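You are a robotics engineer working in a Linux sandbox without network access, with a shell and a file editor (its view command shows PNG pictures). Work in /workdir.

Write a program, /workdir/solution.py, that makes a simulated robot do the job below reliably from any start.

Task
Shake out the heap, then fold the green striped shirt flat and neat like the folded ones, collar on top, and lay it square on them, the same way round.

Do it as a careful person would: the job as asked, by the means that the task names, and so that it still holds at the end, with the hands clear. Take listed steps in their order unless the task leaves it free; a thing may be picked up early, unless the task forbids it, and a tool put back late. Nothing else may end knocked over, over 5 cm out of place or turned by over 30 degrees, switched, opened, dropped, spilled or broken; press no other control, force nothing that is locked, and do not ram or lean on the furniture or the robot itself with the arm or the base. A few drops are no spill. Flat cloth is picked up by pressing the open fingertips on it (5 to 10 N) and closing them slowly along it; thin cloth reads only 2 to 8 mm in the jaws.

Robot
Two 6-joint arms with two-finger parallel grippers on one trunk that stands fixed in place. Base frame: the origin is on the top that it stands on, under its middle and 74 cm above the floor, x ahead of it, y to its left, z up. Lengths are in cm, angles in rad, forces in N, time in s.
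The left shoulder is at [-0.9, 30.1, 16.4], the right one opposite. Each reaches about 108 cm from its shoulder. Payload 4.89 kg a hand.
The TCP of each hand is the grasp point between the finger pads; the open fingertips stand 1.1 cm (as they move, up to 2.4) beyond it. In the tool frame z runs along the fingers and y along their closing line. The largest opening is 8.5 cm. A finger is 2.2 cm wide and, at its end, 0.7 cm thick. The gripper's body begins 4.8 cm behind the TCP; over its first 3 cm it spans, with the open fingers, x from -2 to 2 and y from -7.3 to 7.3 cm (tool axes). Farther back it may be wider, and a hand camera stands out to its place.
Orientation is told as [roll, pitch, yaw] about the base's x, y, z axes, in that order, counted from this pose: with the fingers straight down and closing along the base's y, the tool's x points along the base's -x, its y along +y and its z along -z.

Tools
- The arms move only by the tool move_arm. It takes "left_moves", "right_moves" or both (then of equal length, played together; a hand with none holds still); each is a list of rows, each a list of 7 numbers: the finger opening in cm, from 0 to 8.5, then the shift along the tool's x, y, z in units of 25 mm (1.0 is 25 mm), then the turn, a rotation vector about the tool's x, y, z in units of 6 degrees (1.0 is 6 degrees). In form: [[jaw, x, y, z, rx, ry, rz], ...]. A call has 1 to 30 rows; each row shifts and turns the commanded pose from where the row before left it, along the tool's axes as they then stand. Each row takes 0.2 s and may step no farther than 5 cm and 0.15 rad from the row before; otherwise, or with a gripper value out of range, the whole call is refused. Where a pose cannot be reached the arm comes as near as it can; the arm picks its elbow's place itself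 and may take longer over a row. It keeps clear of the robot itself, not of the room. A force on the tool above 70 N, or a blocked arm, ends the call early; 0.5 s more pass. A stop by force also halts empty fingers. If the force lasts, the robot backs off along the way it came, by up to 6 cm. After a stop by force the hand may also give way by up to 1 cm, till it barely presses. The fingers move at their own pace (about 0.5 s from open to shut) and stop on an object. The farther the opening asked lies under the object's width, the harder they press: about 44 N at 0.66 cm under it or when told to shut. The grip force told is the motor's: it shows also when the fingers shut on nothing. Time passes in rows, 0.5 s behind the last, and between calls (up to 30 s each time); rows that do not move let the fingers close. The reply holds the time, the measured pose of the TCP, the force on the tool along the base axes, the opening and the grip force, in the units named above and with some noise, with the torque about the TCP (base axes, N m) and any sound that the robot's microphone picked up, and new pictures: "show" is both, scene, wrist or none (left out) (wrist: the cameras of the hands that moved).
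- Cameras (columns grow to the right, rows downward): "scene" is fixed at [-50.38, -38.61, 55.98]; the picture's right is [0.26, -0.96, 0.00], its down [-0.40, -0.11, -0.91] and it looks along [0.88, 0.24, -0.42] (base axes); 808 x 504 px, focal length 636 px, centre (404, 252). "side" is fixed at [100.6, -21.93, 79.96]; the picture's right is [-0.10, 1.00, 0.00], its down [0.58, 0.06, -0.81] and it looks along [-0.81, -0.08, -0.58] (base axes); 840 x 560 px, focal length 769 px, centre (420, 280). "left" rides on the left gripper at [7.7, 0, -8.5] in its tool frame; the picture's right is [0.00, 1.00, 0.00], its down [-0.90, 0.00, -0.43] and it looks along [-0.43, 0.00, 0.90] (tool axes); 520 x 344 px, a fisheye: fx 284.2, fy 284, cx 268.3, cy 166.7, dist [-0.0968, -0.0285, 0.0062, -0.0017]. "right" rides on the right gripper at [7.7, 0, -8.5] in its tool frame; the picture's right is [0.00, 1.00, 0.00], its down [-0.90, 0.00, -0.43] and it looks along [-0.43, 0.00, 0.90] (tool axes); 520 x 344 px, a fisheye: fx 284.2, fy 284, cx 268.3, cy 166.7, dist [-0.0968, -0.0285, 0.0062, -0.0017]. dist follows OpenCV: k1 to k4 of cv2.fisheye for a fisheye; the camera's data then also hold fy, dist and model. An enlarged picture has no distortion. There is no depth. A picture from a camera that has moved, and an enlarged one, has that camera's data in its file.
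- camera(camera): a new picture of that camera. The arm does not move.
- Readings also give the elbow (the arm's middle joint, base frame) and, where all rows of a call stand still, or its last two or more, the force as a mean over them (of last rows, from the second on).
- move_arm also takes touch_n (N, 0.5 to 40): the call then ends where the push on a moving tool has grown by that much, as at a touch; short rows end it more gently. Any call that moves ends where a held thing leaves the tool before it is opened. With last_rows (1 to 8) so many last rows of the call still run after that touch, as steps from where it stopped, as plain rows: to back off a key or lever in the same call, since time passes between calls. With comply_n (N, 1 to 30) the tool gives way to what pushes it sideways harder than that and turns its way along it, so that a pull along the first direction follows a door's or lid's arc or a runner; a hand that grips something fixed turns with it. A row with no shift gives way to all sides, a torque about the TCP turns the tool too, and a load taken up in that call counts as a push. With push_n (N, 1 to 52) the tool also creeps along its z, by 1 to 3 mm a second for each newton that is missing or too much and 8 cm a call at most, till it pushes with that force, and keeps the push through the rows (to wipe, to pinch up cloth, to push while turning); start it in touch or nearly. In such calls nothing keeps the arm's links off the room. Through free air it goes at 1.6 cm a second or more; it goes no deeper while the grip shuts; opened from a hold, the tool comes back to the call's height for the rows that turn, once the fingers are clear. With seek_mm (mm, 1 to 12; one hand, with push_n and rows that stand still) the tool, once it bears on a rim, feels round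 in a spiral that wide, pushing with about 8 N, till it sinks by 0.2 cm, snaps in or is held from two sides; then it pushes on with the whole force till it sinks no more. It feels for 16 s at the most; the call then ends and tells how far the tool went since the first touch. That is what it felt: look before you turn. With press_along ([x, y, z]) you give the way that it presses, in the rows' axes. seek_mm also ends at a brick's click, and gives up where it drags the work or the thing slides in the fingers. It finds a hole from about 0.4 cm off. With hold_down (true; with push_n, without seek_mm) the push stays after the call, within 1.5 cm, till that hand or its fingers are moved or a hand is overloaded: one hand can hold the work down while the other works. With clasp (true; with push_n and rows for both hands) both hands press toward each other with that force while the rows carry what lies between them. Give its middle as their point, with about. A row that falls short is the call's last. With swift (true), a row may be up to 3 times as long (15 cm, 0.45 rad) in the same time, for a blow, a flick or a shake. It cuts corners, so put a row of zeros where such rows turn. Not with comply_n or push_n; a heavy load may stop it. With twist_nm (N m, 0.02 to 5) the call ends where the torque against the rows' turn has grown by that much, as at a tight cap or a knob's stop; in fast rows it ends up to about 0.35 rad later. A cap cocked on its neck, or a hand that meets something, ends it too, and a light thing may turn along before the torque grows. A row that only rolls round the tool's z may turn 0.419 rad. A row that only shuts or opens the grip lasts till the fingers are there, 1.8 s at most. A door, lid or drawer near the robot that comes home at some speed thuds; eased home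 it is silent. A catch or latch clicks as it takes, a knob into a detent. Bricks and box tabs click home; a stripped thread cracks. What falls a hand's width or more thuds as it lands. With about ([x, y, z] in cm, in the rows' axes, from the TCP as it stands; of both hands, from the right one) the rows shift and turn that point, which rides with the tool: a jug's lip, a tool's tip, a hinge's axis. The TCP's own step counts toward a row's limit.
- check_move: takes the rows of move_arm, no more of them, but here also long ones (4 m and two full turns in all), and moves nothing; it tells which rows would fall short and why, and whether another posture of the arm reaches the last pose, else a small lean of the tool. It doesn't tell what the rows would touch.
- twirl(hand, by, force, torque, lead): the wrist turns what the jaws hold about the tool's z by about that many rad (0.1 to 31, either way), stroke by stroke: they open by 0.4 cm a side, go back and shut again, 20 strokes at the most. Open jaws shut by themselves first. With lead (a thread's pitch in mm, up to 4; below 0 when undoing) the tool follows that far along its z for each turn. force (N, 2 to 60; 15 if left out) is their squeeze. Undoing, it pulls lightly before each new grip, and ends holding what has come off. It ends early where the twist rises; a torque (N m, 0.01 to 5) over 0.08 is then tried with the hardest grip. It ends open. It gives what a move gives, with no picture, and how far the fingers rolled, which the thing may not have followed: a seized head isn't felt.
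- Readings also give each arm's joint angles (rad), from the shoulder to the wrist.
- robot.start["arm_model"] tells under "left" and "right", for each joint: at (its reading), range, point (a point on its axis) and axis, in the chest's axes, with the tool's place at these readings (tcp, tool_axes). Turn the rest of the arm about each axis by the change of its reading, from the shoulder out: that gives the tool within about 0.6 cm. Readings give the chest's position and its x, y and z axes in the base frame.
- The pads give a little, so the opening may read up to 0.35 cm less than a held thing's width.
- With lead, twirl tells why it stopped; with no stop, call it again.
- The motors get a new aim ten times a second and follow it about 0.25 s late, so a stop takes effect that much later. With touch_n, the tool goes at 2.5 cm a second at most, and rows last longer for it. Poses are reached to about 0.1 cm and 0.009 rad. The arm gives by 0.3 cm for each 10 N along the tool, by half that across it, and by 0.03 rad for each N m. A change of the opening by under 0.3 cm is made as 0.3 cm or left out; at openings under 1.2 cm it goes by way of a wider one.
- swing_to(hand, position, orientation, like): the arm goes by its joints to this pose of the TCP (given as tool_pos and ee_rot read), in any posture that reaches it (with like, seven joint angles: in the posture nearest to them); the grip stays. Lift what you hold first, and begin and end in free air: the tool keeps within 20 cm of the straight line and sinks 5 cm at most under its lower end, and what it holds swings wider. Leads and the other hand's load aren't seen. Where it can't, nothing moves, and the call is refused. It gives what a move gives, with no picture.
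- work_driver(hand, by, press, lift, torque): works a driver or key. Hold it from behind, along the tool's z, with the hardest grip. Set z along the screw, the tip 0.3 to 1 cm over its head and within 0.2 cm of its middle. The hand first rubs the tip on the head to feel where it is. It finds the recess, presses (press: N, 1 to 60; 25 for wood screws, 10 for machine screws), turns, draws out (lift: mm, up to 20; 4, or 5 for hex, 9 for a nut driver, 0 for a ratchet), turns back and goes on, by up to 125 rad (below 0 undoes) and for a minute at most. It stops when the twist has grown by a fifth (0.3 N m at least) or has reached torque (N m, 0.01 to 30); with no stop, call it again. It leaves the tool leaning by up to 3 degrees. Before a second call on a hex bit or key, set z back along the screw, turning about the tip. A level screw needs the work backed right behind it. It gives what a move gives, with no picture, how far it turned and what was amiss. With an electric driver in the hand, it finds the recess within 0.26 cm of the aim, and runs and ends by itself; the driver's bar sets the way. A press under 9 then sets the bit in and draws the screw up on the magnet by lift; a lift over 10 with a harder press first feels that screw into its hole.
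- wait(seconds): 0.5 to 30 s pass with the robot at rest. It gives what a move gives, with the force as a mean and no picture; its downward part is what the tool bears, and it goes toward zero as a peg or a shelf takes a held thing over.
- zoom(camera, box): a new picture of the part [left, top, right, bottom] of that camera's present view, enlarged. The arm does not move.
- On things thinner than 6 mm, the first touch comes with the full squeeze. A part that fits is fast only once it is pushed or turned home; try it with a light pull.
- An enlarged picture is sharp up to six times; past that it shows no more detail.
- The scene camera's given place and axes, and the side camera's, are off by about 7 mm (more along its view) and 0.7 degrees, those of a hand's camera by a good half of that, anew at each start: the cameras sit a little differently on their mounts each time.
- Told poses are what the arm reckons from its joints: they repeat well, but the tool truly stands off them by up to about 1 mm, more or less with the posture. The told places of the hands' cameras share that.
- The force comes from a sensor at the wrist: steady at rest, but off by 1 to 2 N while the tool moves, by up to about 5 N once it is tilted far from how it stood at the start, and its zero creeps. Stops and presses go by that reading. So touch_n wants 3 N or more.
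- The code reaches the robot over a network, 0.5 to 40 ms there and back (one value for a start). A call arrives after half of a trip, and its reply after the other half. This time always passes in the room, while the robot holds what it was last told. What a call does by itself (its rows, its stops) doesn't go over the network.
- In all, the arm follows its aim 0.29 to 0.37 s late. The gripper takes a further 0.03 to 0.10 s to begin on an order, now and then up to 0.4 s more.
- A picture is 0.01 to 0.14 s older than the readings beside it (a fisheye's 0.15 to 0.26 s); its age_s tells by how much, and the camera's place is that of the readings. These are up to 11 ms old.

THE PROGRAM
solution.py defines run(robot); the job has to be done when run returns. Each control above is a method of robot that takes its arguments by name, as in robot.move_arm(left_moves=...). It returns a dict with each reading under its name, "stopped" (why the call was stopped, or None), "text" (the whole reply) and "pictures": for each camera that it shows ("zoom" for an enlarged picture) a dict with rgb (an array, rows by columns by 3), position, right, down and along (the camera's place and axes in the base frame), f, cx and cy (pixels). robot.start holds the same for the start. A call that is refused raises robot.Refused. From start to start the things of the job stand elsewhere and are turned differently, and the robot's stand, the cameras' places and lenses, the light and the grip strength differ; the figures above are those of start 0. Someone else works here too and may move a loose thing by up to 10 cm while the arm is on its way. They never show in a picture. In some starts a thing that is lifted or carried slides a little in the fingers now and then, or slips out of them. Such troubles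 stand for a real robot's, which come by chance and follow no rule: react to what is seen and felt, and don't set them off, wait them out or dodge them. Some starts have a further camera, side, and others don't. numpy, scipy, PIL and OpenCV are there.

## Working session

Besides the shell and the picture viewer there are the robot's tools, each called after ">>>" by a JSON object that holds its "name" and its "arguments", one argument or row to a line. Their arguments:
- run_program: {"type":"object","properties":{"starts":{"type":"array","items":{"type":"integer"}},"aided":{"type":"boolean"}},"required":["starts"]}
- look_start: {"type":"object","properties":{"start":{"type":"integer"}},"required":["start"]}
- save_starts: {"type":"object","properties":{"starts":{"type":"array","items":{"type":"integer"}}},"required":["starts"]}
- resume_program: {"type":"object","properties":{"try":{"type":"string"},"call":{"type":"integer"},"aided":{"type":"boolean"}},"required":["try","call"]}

Start 0 reads:
time_s: 0.0
left_tool_pos: [56.01, -2.72, 33.78]
left_ee_rot: [-0.002, 0.0, -0.002]
left_contact_force: [0.0, 0.0, 0.0]
left_wrist_torque: [0.0, 0.0, 0.0]
left_width: 8.52
left_grasp_force: 0.1
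left_joint angles: [0.527, 0.4, 0.0, 1.108, 1.51, 1.571, 0.527]
left_elbow: [19.99, 33.0, 55.5]
right_tool_pos: [39.97, -58.51, 32.86]
right_ee_rot: [0.0, 0.0, 0.0]
right_contact_force: [0.0, 0.0, 0.0]
right_wrist_torque: [0.0, 0.0, 0.0]
right_width: 8.52
right_grasp_force: 0.1
right_joint angles: [-0.813, -0.333, 0.0, 1.89, 1.559, 1.571, -0.813]
right_elbow: [-3.0, -31.4, 56.61]
chest position: [-0.0, 0.0, 16.39]
chest axes: [[1.0, -0.0002, 0.0], [0.0002, 1.0, 0.0], [0.0, 0.0, 1.0]]
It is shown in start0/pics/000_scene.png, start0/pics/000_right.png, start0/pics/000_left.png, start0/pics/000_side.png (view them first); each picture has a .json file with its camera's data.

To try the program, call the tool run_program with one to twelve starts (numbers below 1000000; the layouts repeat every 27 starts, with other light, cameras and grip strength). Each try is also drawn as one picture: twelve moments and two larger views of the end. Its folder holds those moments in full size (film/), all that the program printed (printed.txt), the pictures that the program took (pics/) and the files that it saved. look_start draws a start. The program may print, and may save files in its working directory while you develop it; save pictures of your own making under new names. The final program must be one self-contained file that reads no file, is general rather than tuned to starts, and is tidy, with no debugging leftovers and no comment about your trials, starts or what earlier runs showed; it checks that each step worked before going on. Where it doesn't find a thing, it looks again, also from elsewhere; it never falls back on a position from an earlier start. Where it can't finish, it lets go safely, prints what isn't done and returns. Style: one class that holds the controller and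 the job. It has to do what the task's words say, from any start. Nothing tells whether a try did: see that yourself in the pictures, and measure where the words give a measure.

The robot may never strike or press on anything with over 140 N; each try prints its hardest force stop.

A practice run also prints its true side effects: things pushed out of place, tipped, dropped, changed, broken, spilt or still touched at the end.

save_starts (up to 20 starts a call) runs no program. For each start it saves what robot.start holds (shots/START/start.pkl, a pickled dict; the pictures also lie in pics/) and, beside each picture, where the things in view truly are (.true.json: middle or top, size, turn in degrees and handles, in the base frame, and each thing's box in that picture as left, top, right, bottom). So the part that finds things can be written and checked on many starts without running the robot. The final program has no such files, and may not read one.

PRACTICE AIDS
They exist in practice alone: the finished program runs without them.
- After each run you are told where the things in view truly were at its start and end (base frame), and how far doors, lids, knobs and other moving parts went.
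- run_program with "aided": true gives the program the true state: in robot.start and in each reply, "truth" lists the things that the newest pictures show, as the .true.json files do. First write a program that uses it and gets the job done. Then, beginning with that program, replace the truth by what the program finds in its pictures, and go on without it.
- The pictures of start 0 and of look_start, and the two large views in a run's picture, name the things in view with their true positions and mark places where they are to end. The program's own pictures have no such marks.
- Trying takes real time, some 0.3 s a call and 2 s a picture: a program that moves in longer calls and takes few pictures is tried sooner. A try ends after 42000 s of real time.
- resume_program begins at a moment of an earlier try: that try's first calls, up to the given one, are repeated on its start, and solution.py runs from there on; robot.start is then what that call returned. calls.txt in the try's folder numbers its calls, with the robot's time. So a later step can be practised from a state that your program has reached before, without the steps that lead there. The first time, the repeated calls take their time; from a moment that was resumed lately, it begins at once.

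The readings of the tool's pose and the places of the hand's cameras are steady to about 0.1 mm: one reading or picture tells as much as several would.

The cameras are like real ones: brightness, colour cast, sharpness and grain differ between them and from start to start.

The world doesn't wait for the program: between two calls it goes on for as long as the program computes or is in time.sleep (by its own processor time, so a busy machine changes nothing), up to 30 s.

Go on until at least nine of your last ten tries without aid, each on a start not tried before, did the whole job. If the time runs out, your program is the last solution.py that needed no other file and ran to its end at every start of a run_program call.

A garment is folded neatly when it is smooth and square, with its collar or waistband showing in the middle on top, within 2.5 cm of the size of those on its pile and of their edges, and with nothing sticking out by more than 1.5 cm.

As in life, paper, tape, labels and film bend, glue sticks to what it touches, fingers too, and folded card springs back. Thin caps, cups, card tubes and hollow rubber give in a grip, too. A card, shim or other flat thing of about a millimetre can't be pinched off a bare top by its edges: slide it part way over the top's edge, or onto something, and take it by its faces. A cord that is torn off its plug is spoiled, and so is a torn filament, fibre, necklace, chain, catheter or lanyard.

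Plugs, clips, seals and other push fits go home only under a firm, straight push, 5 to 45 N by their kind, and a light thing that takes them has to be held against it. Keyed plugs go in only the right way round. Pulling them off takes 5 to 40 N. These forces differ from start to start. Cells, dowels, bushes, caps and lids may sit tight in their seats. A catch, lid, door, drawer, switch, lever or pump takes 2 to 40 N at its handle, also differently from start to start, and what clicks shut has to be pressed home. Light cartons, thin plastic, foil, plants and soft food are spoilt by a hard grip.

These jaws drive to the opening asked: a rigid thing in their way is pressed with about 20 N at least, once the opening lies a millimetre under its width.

```bash
cd /workdir; ls -laR . | head -50; cat start0/pics/*.json; nproc; free -g; python3 --version
```

```text
.:
total 16
drwxr-xr-x  4 agent agent 4096 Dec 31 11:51 .
drwxr-xr-x 22 root  root  4096 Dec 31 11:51 ..
drwxr-xr-x  2 agent agent 4096 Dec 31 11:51 pics
drwxr-xr-x  3 agent agent 4096 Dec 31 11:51 start0

./pics:
total 8
drwxr-xr-x 2 agent agent 4096 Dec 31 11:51 .
drwxr-xr-x 4 agent agent 4096 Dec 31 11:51 ..

./start0:
total 12
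drwxr-xr-x 3 agent agent 4096 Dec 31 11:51 .
drwxr-xr-x 4 agent agent 4096 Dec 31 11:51 ..
drwxr-xr-x 2 agent agent 4096 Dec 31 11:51 pics

./start0/pics:
total 1960
drwxr-xr-x 2 agent agent   4096 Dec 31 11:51 .
drwxr-xr-x 3 agent agent   4096 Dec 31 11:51 ..
-rw-r--r-- 1 agent agent    265 Jan  1  1970 000_left.json
-rw-r--r-- 1 agent agent 285056 Jan  1  1970 000_left.png
-rw-r--r-- 1 agent agent    268 Jan  1  1970 000_right.json
-rw-r--r-- 1 agent agent 270437 Jan  1  1970 000_right.png
-rw-r--r-- 1 agent agent    197 Jan  1  1970 000_scene.json
-rw-r--r-- 1 agent agent 670317 Jan  1  1970 000_scene.png
-rw-r--r-- 1 agent agent    195 Jan  1  1970 000_side.json
-rw-r--r-- 1 agent agent 747387 Jan  1  1970 000_side.png
{"position": [48.38, -2.7, 42.25], "right": [0.0001, 1.0, -0.0004], "down": [0.903, 0.0, 0.4296], "along": [0.4296, -0.0004, -0.903], "f": 284.2, "cx": 268.3, "cy": 166.7, "fy": 284.0, "dist": [-0.0968, -0.0285, 0.0062, -0.0017], "model": "fisheye", "age_s": 0.198}{"position": [32.28, -58.46, 41.41], "right": [-0.001, 1.0, -0.0002], "down": [0.903, 0.001, 0.4297], "along": [0.4297, 0.0001, -0.903], "f": 284.2, "cx": 268.3, "cy": 166.7, "fy": 284.0, "dist": [-0.0968, -0.0285, 0.0062, -0.0017], "model": "fisheye", "age_s": 0.178}{"position": [-50.38, -38.61, 55.98], "right": [0.2628, -0.9649, 0.0], "down": [-0.4049, -0.1103, -0.9077], "along": [0.8758, 0.2385, -0.4197], "f": 636.2, "cx": 404.0, "cy": 252.0, "age_s": 0.076}{"position": [100.6, -21.93, 79.96], "right": [-0.0993, 0.9951, 0.0], "down": [0.5816, 0.058, -0.8114], "along": [-0.8074, -0.0805, -0.5845], "f": 769.3, "cx": 420.0, "cy": 280.0, "age_s": 0.061}2
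               total        used        free      shared  buff/cache   available
Mem:               3           0           3           0           0           3
Swap:              0           0           0
Python 3.13.15
```

View /workdir/start0/pics/000_scene.png

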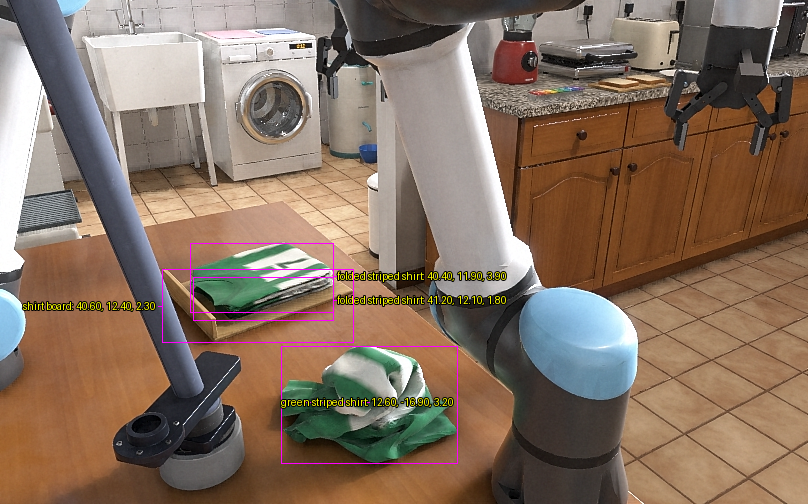

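View /workdir/start0/pics/000_side.png

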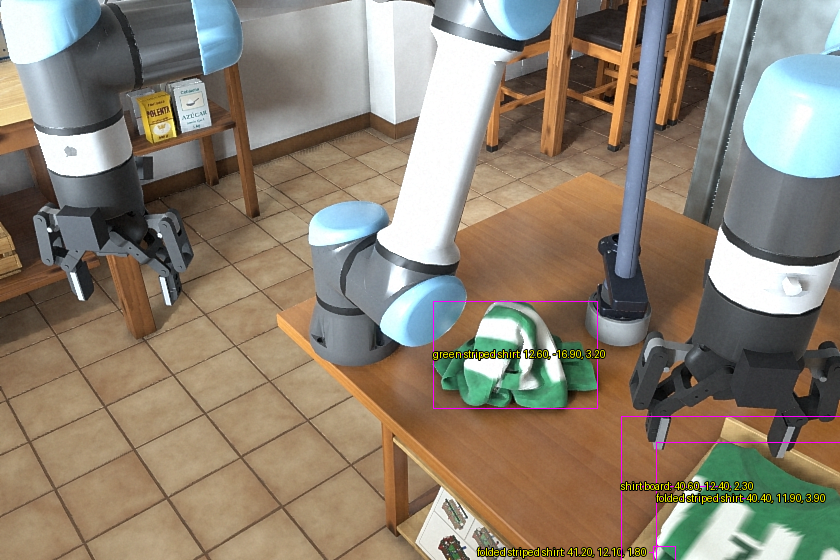

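View /workdir/start0/pics/000_left.png

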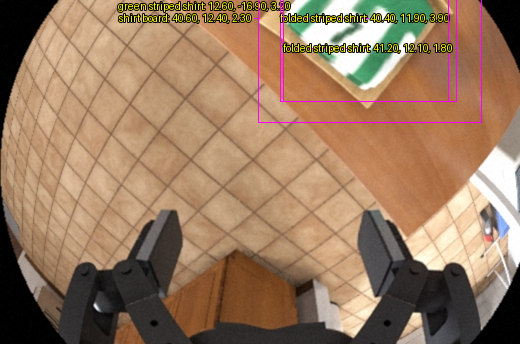

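View /workdir/start0/pics/000_right.png

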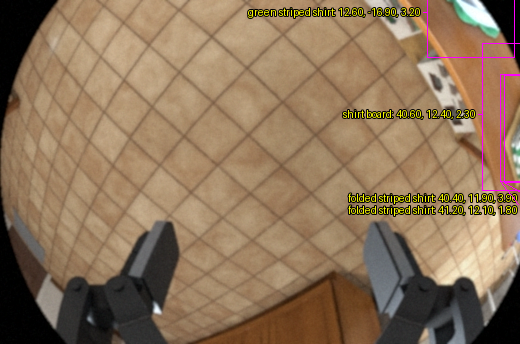

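>>> {"name": "save_starts", "arguments": {
  "starts": [0,1,2,3,4,5,6,7,8,9,10,11,12,13,14,15,16,17,18,19]
}}

```text
shots/0: start.pkl, pics/000_scene.true.json, pics/000_right.true.json, pics/000_left.true.json, pics/000_side.true.json
shots/1: start.pkl, pics/000_scene.true.json, pics/000_right.true.json, pics/000_left.true.json, pics/000_side.true.json
shots/2: start.pkl, pics/000_scene.true.json, pics/000_right.true.json, pics/000_left.true.json, pics/000_side.true.json
shots/3: start.pkl, pics/000_scene.true.json, pics/000_right.true.json, pics/000_left.true.json, pics/000_side.true.json
shots/4: start.pkl, pics/000_scene.true.json, pics/000_right.true.json, pics/000_left.true.json, pics/000_side.true.json
shots/5: start.pkl, pics/000_scene.true.json, pics/000_right.true.json, pics/000_left.true.json, pics/000_side.true.json
shots/6: start.pkl, pics/000_scene.true.json, pics/000_right.true.json, pics/000_left.true.json, pics/000_side.true.json
shots/7: start.pkl, pics/000_scene.true.json, pics/000_right.true.json, pics/000_left.true.json, pics/000_side.true.json
shots/8: start.pkl, pics/000_scene.true.json, pics/000_right.true.json, pics/000_left.true.json, pics/000_side.true.json
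shots/9: start.pkl, pics/000_scene.true.json, pics/000_right.true.json, pics/000_left.true.json, pics/000_side.true.json
shots/10: start.pkl, pics/000_scene.true.json, pics/000_right.true.json, pics/000_left.true.json, pics/000_side.true.json
shots/11: start.pkl, pics/000_scene.true.json, pics/000_right.true.json, pics/000_left.true.json, pics/000_side.true.json
shots/12: start.pkl, pics/000_scene.true.json, pics/000_right.true.json, pics/000_left.true.json, pics/000_side.true.json
shots/13: start.pkl, pics/000_scene.true.json, pics/000_right.true.json, pics/000_left.true.json, pics/000_side.true.json
shots/14: start.pkl, pics/000_scene.true.json, pics/000_right.true.json, pics/000_left.true.json, pics/000_side.true.json
shots/15: start.pkl, pics/000_scene.true.json, pics/000_right.true.json, pics/000_left.true.json, pics/000_side.true.json
shots/16: start.pkl, pics/000_scene.true.json, pics/000_right.true.json, pics/000_left.true.json, pics/000_side.true.json
shots/17: start.pkl, pics/000_scene.true.json, pics/000_right.true.json, pics/000_left.true.json, pics/000_side.true.json
shots/18: start.pkl, pics/000_scene.true.json, pics/000_right.true.json, pics/000_left.true.json, pics/000_side.true.json
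shots/19: start.pkl, pics/000_scene.true.json, pics/000_right.true.json, pics/000_left.true.json, pics/000_side.true.json
```

>>> {"name": "save_starts", "arguments": {
  "starts": [20,21,22,23,24,25,26,27,28,29]
}}

```text
shots/20: start.pkl, pics/000_scene.true.json, pics/000_right.true.json, pics/000_left.true.json, pics/000_side.true.json
shots/21: start.pkl, pics/000_scene.true.json, pics/000_right.true.json, pics/000_left.true.json, pics/000_side.true.json
shots/22: start.pkl, pics/000_scene.true.json, pics/000_right.true.json, pics/000_left.true.json, pics/000_side.true.json
shots/23: start.pkl, pics/000_scene.true.json, pics/000_right.true.json, pics/000_left.true.json, pics/000_side.true.json
shots/24: start.pkl, pics/000_scene.true.json, pics/000_right.true.json, pics/000_left.true.json, pics/000_side.true.json
shots/25: start.pkl, pics/000_scene.true.json, pics/000_right.true.json, pics/000_left.true.json, pics/000_side.true.json
shots/26: start.pkl, pics/000_scene.true.json, pics/000_right.true.json, pics/000_left.true.json, pics/000_side.true.json
shots/27: start.pkl, pics/000_scene.true.json, pics/000_right.true.json, pics/000_left.true.json, pics/000_side.true.json
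shots/28: start.pkl, pics/000_scene.true.json, pics/000_right.true.json, pics/000_left.true.json, pics/000_side.true.json
shots/29: start.pkl, pics/000_scene.true.json, pics/000_right.true.json, pics/000_left.true.json, pics/000_side.true.json
```

```bash
cd /workdir; cat shots/0/pics/000_scene.true.json; echo; python3 -c "
import pickle,pprint
s=pickle.load(open('shots/0/start.pkl','rb'))
for k,v in s.items():
    if k=='pictures':
        for c,p in v.items(): print(c,{a:(b.shape if hasattr(b,'shape') else b) for a,b in p.items()})
    else: print(k,':',end=' '); pprint.pprint(v,width=200)
"; pip list 2>/dev/null; which gcc g++ cc clang
```

```text
{"time_s": 0.0, "things": [{"name": "green striped shirt", "centre": [12.6, -16.9, 3.2], "corners": [[7.3, -7.4, 0.2], [12.2, -29.1, 0.3], [17.5, -27.1, 0.4], [15.9, -4.6, 0.9]], "top_z": 11.1, "own_corners": [[19.1, -21.4, 0.1], [12.9, -17.6, 0.1], [14.7, -6.0, 0.1], [12.3, -26.4, 0.1]], "lies_open": 0.2, "neck": [7.3, -10.0, 0.5], "box": [281, 346, 457, 463]}, {"name": "folded striped shirt", "centre": [40.4, 11.9, 3.9], "size": [18.9, 22.9, 2.1], "yaw": 54.0, "tilt": 0, "foot_top_z": [2.9, 5.0], "box": [190, 243, 333, 312]}, {"name": "folded striped shirt", "centre": [41.2, 12.1, 1.8], "size": [18.9, 22.9, 2.1], "yaw": 51.0, "tilt": 0, "foot_top_z": [0.8, 2.9], "box": [193, 277, 333, 320]}, {"name": "shirt board", "centre": [40.6, 12.4, 2.3], "size": [22.0, 26.6, 4.5], "yaw": 53.0, "tilt": 0, "foot_top_z": [0.0, 4.5], "box": [162, 269, 353, 342]}]}
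stopped : None
text : ('time_s: 0.0\n'
 'left_tool_pos: [56.01, -2.72, 33.78]\n'
 'left_ee_rot: [-0.002, 0.0, -0.002]\n'
 'left_contact_force: [0.0, 0.0, 0.0]\n'
 'left_wrist_torque: [0.0, 0.0, 0.0]\n'
 'left_width: 8.52\n'
 'left_grasp_force: 0.1\n'
 'left_joint angles: [0.527, 0.4, 0.0, 1.108, 1.51, 1.571, 0.527]\n'
 'left_elbow: [19.99, 33.0, 55.5]\n'
 'right_tool_pos: [39.97, -58.51, 32.86]\n'
 'right_ee_rot: [0.0, 0.0, 0.0]\n'
 'right_contact_force: [0.0, 0.0, 0.0]\n'
 'right_wrist_torque: [0.0, 0.0, 0.0]\n'
 'right_width: 8.52\n'
 'right_grasp_force: 0.1\n'
 'right_joint angles: [-0.813, -0.333, 0.0, 1.89, 1.559, 1.571, -0.813]\n'
 'right_elbow: [-3.0, -31.4, 56.61]\n'
 'chest position: [-0.0, 0.0, 16.39]\n'
 'chest axes: [[1.0, -0.0002, 0.0], [0.0002, 1.0, 0.0], [0.0, 0.0, 1.0]]')
time_s : 0.0
left_tool_pos : [56.01, -2.72, 33.78]
left_ee_rot : [-0.002, 0.0, -0.002]
left_contact_force : [0.0, 0.0, 0.0]
left_wrist_torque : [0.0, 0.0, 0.0]
left_width : 8.52
left_grasp_force : 0.1
left_joint angles : [0.527, 0.4, 0.0, 1.108, 1.51, 1.571, 0.527]
left_elbow : [19.99, 33.0, 55.5]
right_tool_pos : [39.97, -58.51, 32.86]
right_ee_rot : [0.0, 0.0, 0.0]
right_contact_force : [0.0, 0.0, 0.0]
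right_wrist_torque : [0.0, 0.0, 0.0]
right_width : 8.52
right_grasp_force : 0.1
right_joint angles : [-0.813, -0.333, 0.0, 1.89, 1.559, 1.571, -0.813]
right_elbow : [-3.0, -31.4, 56.61]
chest position : [-0.0, 0.0, 16.39]
chest axes : [[1.0, -0.0002, 0.0], [0.0002, 1.0, 0.0], [0.0, 0.0, 1.0]]
scene {'position': (3,), 'right': (3,), 'down': (3,), 'along': (3,), 'f': 636.2, 'cx': 404.0, 'cy': 252.0, 'age_s': 0.076, 'rgb': (504, 808, 3)}
right {'position': (3,), 'right': (3,), 'down': (3,), 'along': (3,), 'f': 284.2, 'cx': 268.3, 'cy': 166.7, 'fy': 284.0, 'dist': (4,), 'model': 'fisheye', 'age_s': 0.178, 'rgb': (344, 520, 3)}
left {'position': (3,), 'right': (3,), 'down': (3,), 'along': (3,), 'f': 284.2, 'cx': 268.3, 'cy': 166.7, 'fy': 284.0, 'dist': (4,), 'model': 'fisheye', 'age_s': 0.198, 'rgb': (344, 520, 3)}
side {'position': (3,), 'right': (3,), 'down': (3,), 'along': (3,), 'f': 769.3, 'cx': 420.0, 'cy': 280.0, 'age_s': 0.061, 'rgb': (560, 840, 3)}
arm_model : {'left': {'at': [0.52761, 0.40055, 0.0, 1.10828, 1.50954, 1.5701, 0.52657],
          'axis': [[0.0, 0.0, -1.0], [0.5035, 0.864, 0.0], [0.0, 0.0, 0.0], [0.5035, 0.864, 0.0], [-0.5035, -0.864, 0.0], [0.864, -0.5035, 0.0008], [-0.0004, 0.001, 1.0]],
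          'point': [[6.0, 42.0, 0.0], [-0.95, 30.08, 0.0], [-0.95, 30.08, 0.0], [19.96, 33.05, 39.14], [53.77, 13.35, 41.57], [47.37, 2.38, 41.57], [56.01, -2.67, 31.58]],
          'range': [[-2.96706, 2.96706], [-1.65806, 1.95477], [0.0, 0.0], [0.03491, 2.86234], [-1.15192, 4.76475], [-2.96706, 2.96706], [-3.05433, 3.05433]],
          'slides': [False, False, False, False, False, False, False],
          'tcp': [56.02, -2.68, 17.37],
          'tool_axes': [[-1.0, 0.0011, -0.0004], [0.0011, 1.0, -0.001], [0.0004, -0.001, -1.0]]},
 'right': {'at': [-0.81402, -0.33266, 0.0, 1.89072, 1.5584, 1.57132, -0.81402],
           'axis': [[0.0, 0.0, 1.0], [0.7271, 0.6866, 0.0], [0.0, 0.0, 0.0], [0.7271, 0.6866, 0.0], [-0.7271, -0.6866, 0.0], [-0.6866, 0.7271, -0.0004], [-0.0002, -0.0007, -1.0]],
           'point': [[6.0, -42.0, 0.0], [16.03, -32.53, 0.0], [16.03, -32.53, 0.0], [-3.02, -31.43, 40.17], [23.89, -59.93, 40.67], [33.12, -51.21, 40.67], [39.99, -58.48, 30.68]],
           'range': [[-2.96706, 2.96706], [-1.65806, 1.95477], [0.0, 0.0], [0.03491, 2.86234], [-1.15192, 4.76475], [-2.96706, 2.96706], [-3.05433, 3.05433]],
           'slides': [False, False, False, False, False, False, False],
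           'tcp': [39.99, -58.49, 16.47],
           'tool_axes': [[-1.0, 0.0, 0.0002], [0.0, 1.0, -0.0007], [-0.0002, -0.0007, -1.0]]}}which: no gcc in (/usr/local/sbin:/usr/local/bin:/usr/sbin:/usr/bin:/sbin:/bin)
which: no g++ in (/usr/local/sbin:/usr/local/bin:/usr/sbin:/usr/bin:/sbin:/bin)
which: no cc in (/usr/local/sbin:/usr/local/bin:/usr/sbin:/usr/bin:/sbin:/bin)
which: no clang in (/usr/local/sbin:/usr/local/bin:/usr/sbin:/usr/bin:/sbin:/bin)
```

```bash
cd /workdir; python3 -c "
import pickle,json
for i in range(30):
    s=pickle.load(open(f'shots/{i}/start.pkl','rb'))
    print(i,list(s['pictures']),s['left_tool_pos'],s['right_tool_pos'],s['chest position'] if 'chest position' in s else '', s['pictures']['scene']['position'])
    for t in json.load(open(f'shots/{i}/pics/000_scene.true.json')):
        print('    ',t)
"
```

```text
0 ['scene', 'right', 'left', 'side'] [56.01, -2.72, 33.78] [39.97, -58.51, 32.86] [-0.0, 0.0, 16.39] [-50.38 -38.61  55.98]
     time_s
     things
1 ['scene', 'right', 'left', 'side'] [55.89, 4.82, 26.81] [47.64, -51.13, 27.11] [-0.0, 0.01, 16.4] [120.31   8.52  32.76]
     time_s
     things
2 ['scene', 'right', 'left', 'side'] [42.89, 50.59, 35.01] [46.82, 7.21, 27.01] [-0.01, 0.01, 16.39] [-54.5   26.85  33.89]
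     time_s
     things
3 ['scene', 'right', 'left', 'side'] [55.05, 10.47, 30.36] [52.29, -52.57, 29.98] [-0.01, 0.01, 16.39] [119.71 -54.62  35.32]
     time_s
     things
4 ['scene', 'right', 'left', 'side'] [55.23, 9.95, 31.8] [54.12, -39.14, 35.99] [-0.01, -0.0, 16.4] [24.49 59.38 40.42]
     time_s
     things
5 ['scene', 'right', 'left', 'side'] [38.84, -0.91, 35.88] [36.27, -42.8, 29.75] [-0.01, -0.01, 16.41] [ 93.04 -33.09  41.17]
     time_s
     things
6 ['scene', 'right', 'left', 'side'] [38.77, -2.9, 33.93] [40.14, -51.47, 29.93] [0.01, -0.01, 16.39] [ 88.15 -57.29  45.  ]
     time_s
     things
7 ['scene', 'right', 'left', 'side'] [47.44, -1.71, 28.74] [41.19, -46.72, 32.16] [-0.0, 0.0, 16.42] [ 88.74 -65.42  45.37]
     time_s
     things
8 ['scene', 'right', 'left', 'side'] [55.29, 9.33, 28.11] [56.12, -41.76, 35.51] [0.01, -0.01, 16.43] [124.69   5.33  41.13]
     time_s
     things
9 ['scene', 'right', 'left', 'side'] [59.88, 2.37, 29.37] [44.47, -48.59, 31.31] [-0.0, -0.02, 16.4] [15.63 60.01 42.43]
     time_s
     things
10 ['scene', 'right', 'left', 'side'] [38.78, -2.01, 37.5] [46.86, -53.19, 27.47] [0.01, -0.02, 16.4] [91.87 25.72 38.37]
     time_s
     things
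11 ['scene', 'right', 'left', 'side'] [38.31, -6.46, 29.55] [38.68, -52.99, 33.08] [0.02, -0.01, 16.39] [ 86.65 -66.89  35.53]
     time_s
     things
12 ['scene', 'right', 'left', 'side'] [47.48, -0.92, 26.72] [23.25, -31.13, 29.07] [0.0, 0.01, 16.39] [ 92.96 -28.13  45.06]
     time_s
     things
13 ['scene', 'right', 'left', 'side'] [38.87, 59.83, 32.72] [38.85, 0.12, 36.93] [0.02, 0.01, 16.38] [80.65 77.89 51.08]
     time_s
     things
14 ['scene', 'right', 'left', 'side'] [55.63, 7.5, 30.16] [47.16, -44.06, 27.34] [-0.01, -0.01, 16.39] [113.1  -44.19  38.  ]
     time_s
     things
15 ['scene', 'right', 'left', 'side'] [56.15, -0.7, 35.33] [50.51, -61.7, 30.37] [0.01, 0.0, 16.41] [122.32 -14.96  49.48]
     time_s
     things
16 ['scene', 'right', 'left', 'side'] [38.59, -4.13, 37.16] [46.41, -48.9, 33.43] [0.0, 0.03, 16.39] [97.2  17.62 31.74]
     time_s
     things
17 ['scene', 'right', 'left', 'side'] [34.5, 52.94, 27.62] [38.29, 6.5, 36.14] [-0.0, -0.0, 16.39] [82.5  62.77 51.85]
     time_s
     things
18 ['scene', 'right', 'left', 'side'] [51.39, 22.54, 33.75] [52.94, -18.49, 33.25] [0.0, 0.01, 16.39] [115.23   0.19  45.64]
     time_s
     things
19 ['scene', 'right', 'left', 'side'] [47.18, -5.16, 29.64] [38.6, -52.23, 30.84] [0.0, -0.01, 16.4] [74.89 33.   37.04]
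     time_s
     things
20 ['scene', 'right', 'left', 'side'] [57.42, 24.12, 30.12] [53.36, -17.08, 34.56] [0.01, 0.0, 16.41] [89.87 69.   33.58]
     time_s
     things
21 ['scene', 'right', 'left', 'side'] [46.66, -8.82, 33.99] [37.75, -51.51, 31.98] [0.01, -0.01, 16.39] [ 90.83 -63.38  45.4 ]
     time_s
     things
22 ['scene', 'right', 'left', 'side'] [56.19, 0.38, 33.87] [48.45, -47.77, 30.53] [0.01, 0.0, 16.39] [73.98 48.65 50.78]
     time_s
     things
23 ['scene', 'right', 'left', 'side'] [47.06, -6.02, 27.54] [37.42, -56.03, 37.12] [-0.01, 0.01, 16.39] [98.23  0.18 34.83]
     time_s
     things
24 ['scene', 'right', 'left', 'side'] [46.84, -7.87, 34.66] [47.62, -57.0, 30.92] [0.02, 0.01, 16.4] [105.08 -32.37  36.81]
     time_s
     things
25 ['scene', 'right', 'left', 'side'] [46.67, 8.54, 36.06] [56.35, -40.17, 33.67] [-0.01, 0.0, 16.4] [ 94.04 -72.07  33.79]
     time_s
     things
26 ['scene', 'right', 'left', 'side'] [38.51, -5.08, 33.24] [48.57, -62.16, 33.93] [-0.0, -0.01, 16.4] [107.69 -28.83  37.2 ]
     time_s
     things
27 ['scene', 'right', 'left', 'side'] [46.69, -8.6, 29.54] [38.11, -46.62, 32.48] [-0.0, -0.01, 16.4] [-56.33  -7.06  34.21]
     time_s
     things
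28 ['scene', 'right', 'left', 'side'] [55.79, 5.76, 37.19] [55.23, -49.89, 36.99] [0.0, 0.0, 16.41] [ 22.09 -90.41  45.59]
     time_s
     things
29 ['scene', 'right', 'left', 'side'] [54.64, 56.47, 36.77] [47.21, 4.88, 27.58] [0.0, 0.0, 16.39] [ 71.75 100.2   39.79]
     time_s
     things
```

```bash
cd /workdir; python3 -c "
import pickle,json
for i in range(30):
    d={}
    for c in ['scene','side','left','right']:
        for j,t in enumerate(json.load(open(f'shots/{i}/pics/000_{c}.true.json'))['things']):
            d[(t['name'],tuple(t['centre']))]=t
    print(i)
    for t in d.values():
        t=dict(t); t.pop('box'); t.pop('corners',0); t.pop('tilt',0)
        print('    ',*t.values())
"
python3 -c "
import numpy,scipy,cv2,PIL;print(numpy.__version__,scipy.__version__,cv2.__version__,PIL.__version__)"; python3 -c "help('modules')" 2>/dev/null | tr -s ' ' | tr '\n' ' ' | head -c 5000
mkdir -p dev; cat > dev/mont.py <<'E'
import sys,cv2,numpy as np
def mont(files,out,cols,w):
    ims=[]
    for f in files:
        im=cv2.imread(f) if isinstance(f,str) else f
        im=cv2.resize(im,(w,int(im.shape[0]*w/im.shape[1])),interpolation=cv2.INTER_AREA)
        if isinstance(f,str): cv2.putText(im,'/'.join(f.split('/')[-3:]).replace('pics/','')[-32:],(3,12),0,0.42,(0,255,255),1)
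        ims.append(im)
    h=max(i.shape[0] for i in ims)
    rows=(len(ims)+cols-1)//cols
    M=np.zeros((rows*h,cols*w,3),np.uint8)
    for k,i in enumerate(ims): M[k//cols*h:k//cols*h+i.shape[0],k%cols*w:k%cols*w+w]=i
    cv2.imwrite(out,M)
if __name__=='__main__':
    mont(sys.argv[4:],sys.argv[1],int(sys.argv[2]),int(sys.argv[3]))
E
python3 dev/mont.py dev/m1.jpg 3 600 shots/{1,2,3,4,5,6,7,8,9,10,11,12}/pics/000_scene.png
python3 dev/mont.py dev/m2.jpg 3 600 shots/{13,14,15,16,17,18,19,20,21,22,23,24}/pics/000_scene.png
```

```text
0
     green striped shirt [12.6, -16.9, 3.2] 11.1 [[19.1, -21.4, 0.1], [12.9, -17.6, 0.1], [14.7, -6.0, 0.1], [12.3, -26.4, 0.1]] 0.2 [7.3, -10.0, 0.5]
     folded striped shirt [40.4, 11.9, 3.9] [18.9, 22.9, 2.1] 54.0 [2.9, 5.0]
     folded striped shirt [41.2, 12.1, 1.8] [18.9, 22.9, 2.1] 51.0 [0.8, 2.9]
     shirt board [40.6, 12.4, 2.3] [22.0, 26.6, 4.5] 53.0 [0.0, 4.5]
1
     green striped shirt [38.2, -15.6, 3.2] 11.1 [[43.4, -9.5, 0.1], [38.9, -15.3, 0.1], [27.6, -12.3, 0.1], [47.6, -16.9, 0.1]] 0.21 [30.8, -20.1, 0.5]
2
     green striped shirt [21.7, 21.9, 3.2] 11.1 [[14.0, 19.7, 0.1], [21.0, 22.1, 0.1], [28.6, 13.2, 0.1], [14.6, 28.2, 0.1]] 0.21 [30.4, 21.5, 0.5]
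     folded striped shirt [22.4, -19.5, 3.9] [18.9, 22.9, 2.1] -100.0 [2.9, 5.0]
     shirt board [22.5, -20.0, 2.3] [22.0, 26.6, 4.5] -101.0 [0.0, 4.5]
     folded striped shirt [21.8, -20.0, 1.8] [18.9, 22.9, 2.1] -103.0 [0.8, 2.9]
3
     green striped shirt [45.0, -17.4, 3.2] 11.1 [[50.3, -11.4, 0.1], [45.7, -17.2, 0.1], [34.5, -13.9, 0.1], [54.4, -18.9, 0.1]] 0.21 [37.5, -21.8, 0.5]
4
     green striped shirt [40.7, -7.6, 3.2] 11.1 [[45.1, -0.9, 0.1], [41.4, -7.2, 0.1], [29.8, -5.7, 0.1], [50.2, -7.6, 0.1]] 0.2 [34.0, -13.0, 0.5]
5
     green striped shirt [24.0, -25.9, 3.2] 11.1 [[31.9, -27.1, 0.1], [24.6, -26.4, 0.1], [21.2, -15.2, 0.1], [27.9, -34.6, 0.1]] 0.21 [16.3, -22.0, 0.5]
     folded striped shirt [19.3, 20.4, 3.9] [18.9, 22.9, 2.1] 105.0 [2.9, 5.0]
     folded striped shirt [19.7, 21.1, 1.8] [18.9, 22.9, 2.1] 102.0 [0.8, 2.9]
6
     green striped shirt [29.8, -13.0, 3.2] 11.1 [[37.7, -12.3, 0.1], [30.4, -13.3, 0.1], [24.4, -3.3, 0.1], [35.6, -20.5, 0.1]] 0.21 [21.3, -11.1, 0.5]
     folded striped shirt [32.2, 24.4, 3.9] [18.9, 22.9, 2.1] 83.0 [2.9, 5.0]
     folded striped shirt [32.8, 24.9, 1.8] [18.9, 22.9, 2.1] 81.0 [0.8, 2.9]
     shirt board [32.1, 24.9, 2.3] [22.0, 26.6, 4.5] 82.0 [0.0, 4.5]
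7
     green striped shirt [16.0, -13.5, 3.2] 11.1 [[21.0, -19.7, 0.1], [16.1, -14.3, 0.1], [21.0, -3.7, 0.1], [13.0, -22.6, 0.1]] 0.21 [12.8, -5.4, 0.5]
     folded striped shirt [44.5, 9.6, 3.9] [18.9, 22.9, 2.1] 69.0 [2.9, 5.0]
     folded striped shirt [45.3, 9.9, 1.8] [18.9, 22.9, 2.1] 67.0 [0.8, 2.9]
     shirt board [44.5, 10.1, 2.3] [22.0, 26.6, 4.5] 68.0 [0.0, 4.5]
8
     green striped shirt [38.5, -13.8, 3.2] 11.1 [[44.1, -8.1, 0.1], [39.2, -13.6, 0.1], [28.2, -9.9, 0.1], [47.8, -15.8, 0.1]] 0.21 [30.8, -17.9, 0.5]
9
     green striped shirt [40.5, -16.2, 3.2] 11.1 [[47.8, -12.9, 0.1], [41.2, -16.3, 0.1], [32.3, -8.8, 0.1], [48.4, -21.4, 0.1]] 0.21 [31.9, -17.2, 0.5]
10
     green striped shirt [44.6, -23.6, 3.2] 11.1 [[51.9, -20.4, 0.1], [45.3, -23.7, 0.1], [36.4, -16.1, 0.1], [52.5, -28.8, 0.1]] 0.21 [35.9, -24.5, 0.5]
2.3.5 1.16.1 4.12.0 12.3.0
 Please wait a moment while I gather a list of all available modules...  OpenGL _stat fcntl readline PIL _statistics filecmp reprlib __future__ _string fileinput resource __hello__ _strptime fnmatch rlcompleter __phello__ _struct fractions robot_link _abc _suggestions fsspec runpy _aix_support _symtable ftplib sched _android_support _sysconfig functools scipy _apple_support _sysconfigdata__linux_x86_64-linux-gnu gc secrets _ast _testbuffer genericpath select _asyncio _testcapi getopt selectors _bisect _testclinic getpass shelve _blake2 _testclinic_limited gettext shlex _bz2 _testexternalinspection glfw shutil _codecs _testimportmultiple glob signal _codecs_cn _testinternalcapi graphlib site _codecs_hk _testlimitedcapi grp smtplib _codecs_iso2022 _testmultiphase gzip socket _codecs_jp _testsinglephase hashlib socketserver _codecs_kr _thread heapq sqlite3 _codecs_tw _threading_local hmac sre_compile _collections _tokenize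 html sre_constants _collections_abc _tracemalloc http sre_parse _colorize _typing idlelib ssl _compat_pickle _uuid imaplib stat _compression _warnings importlib statistics _contextvars _weakref importlib_resources string _csv _weakrefset inspect stringprep _ctypes _xxtestfuzz io struct _ctypes_test _zoneinfo ipaddress subprocess _curses abc itertools symtable _curses_panel absl json sys _datetime antigravity keyword sysconfig _dbm argparse linecache syslog _decimal array locale tabnanny _elementtree ast logging tarfile _functools asyncio lzma tempfile _gdbm atexit mailbox termios _hashlib base64 marshal test _heapq bdb math textwrap _imp binascii mimetypes this _interpchannels bisect mmap threading _interpqueues builtins modulefinder time _interpreters bz2 mujoco timeit _io cProfile multiprocessing tkinter _ios_support calendar netrc token _json cmath ntpath tokenize _locale cmd nturl2path tomllib _lsprof code numbers trace _lzma codecs numpy traceback _markupbase codeop opcode tracemalloc _md5 collections operator tty _multibytecodec colorsys optparse turtle _multiprocessing compileall os turtledemo _opcode concurrent pathlib types _opcode_metadata configparser pdb typing _operator contextlib pickle typing_extensions _osx_support contextvars pickletools unicodedata _pickle copy pkgutil unittest _posixshmem copyreg platform urllib _posixsubprocess csv plistlib uuid _py_abc ctypes poplib venv _pydatetime curses posix warnings _pydecimal cv2 posixpath wave _pyio dataclasses pprint weakref _pylong datetime profile webbrowser _pyrepl dbm pstats wsgiref _queue decimal pty xml _random difflib pwd xmlrpc _sha1 dis py_compile xxlimited _sha2 doctest pyclbr xxlimited_35 _sha3 email pydoc xxsubtype _signal encodings pydoc_data zipapp _sitebuiltins ensurepip pyexpat zipfile _socket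 enum queue zipimport _sqlite3 errno quopri zipp _sre etils random zlib _ssl faulthandler re zoneinfo  Enter any module name to get more help. Or, type "modules spam" to search for modules whose name or summary contain the string "spam".  Traceback (most recent call last):
  File "<string>", line 10, in <module>
    t=dict(t); t.pop('box'); t.pop('corners',0); t.pop('tilt',0)
               ~~~~~^^^^^^^
KeyError: 'box'
```

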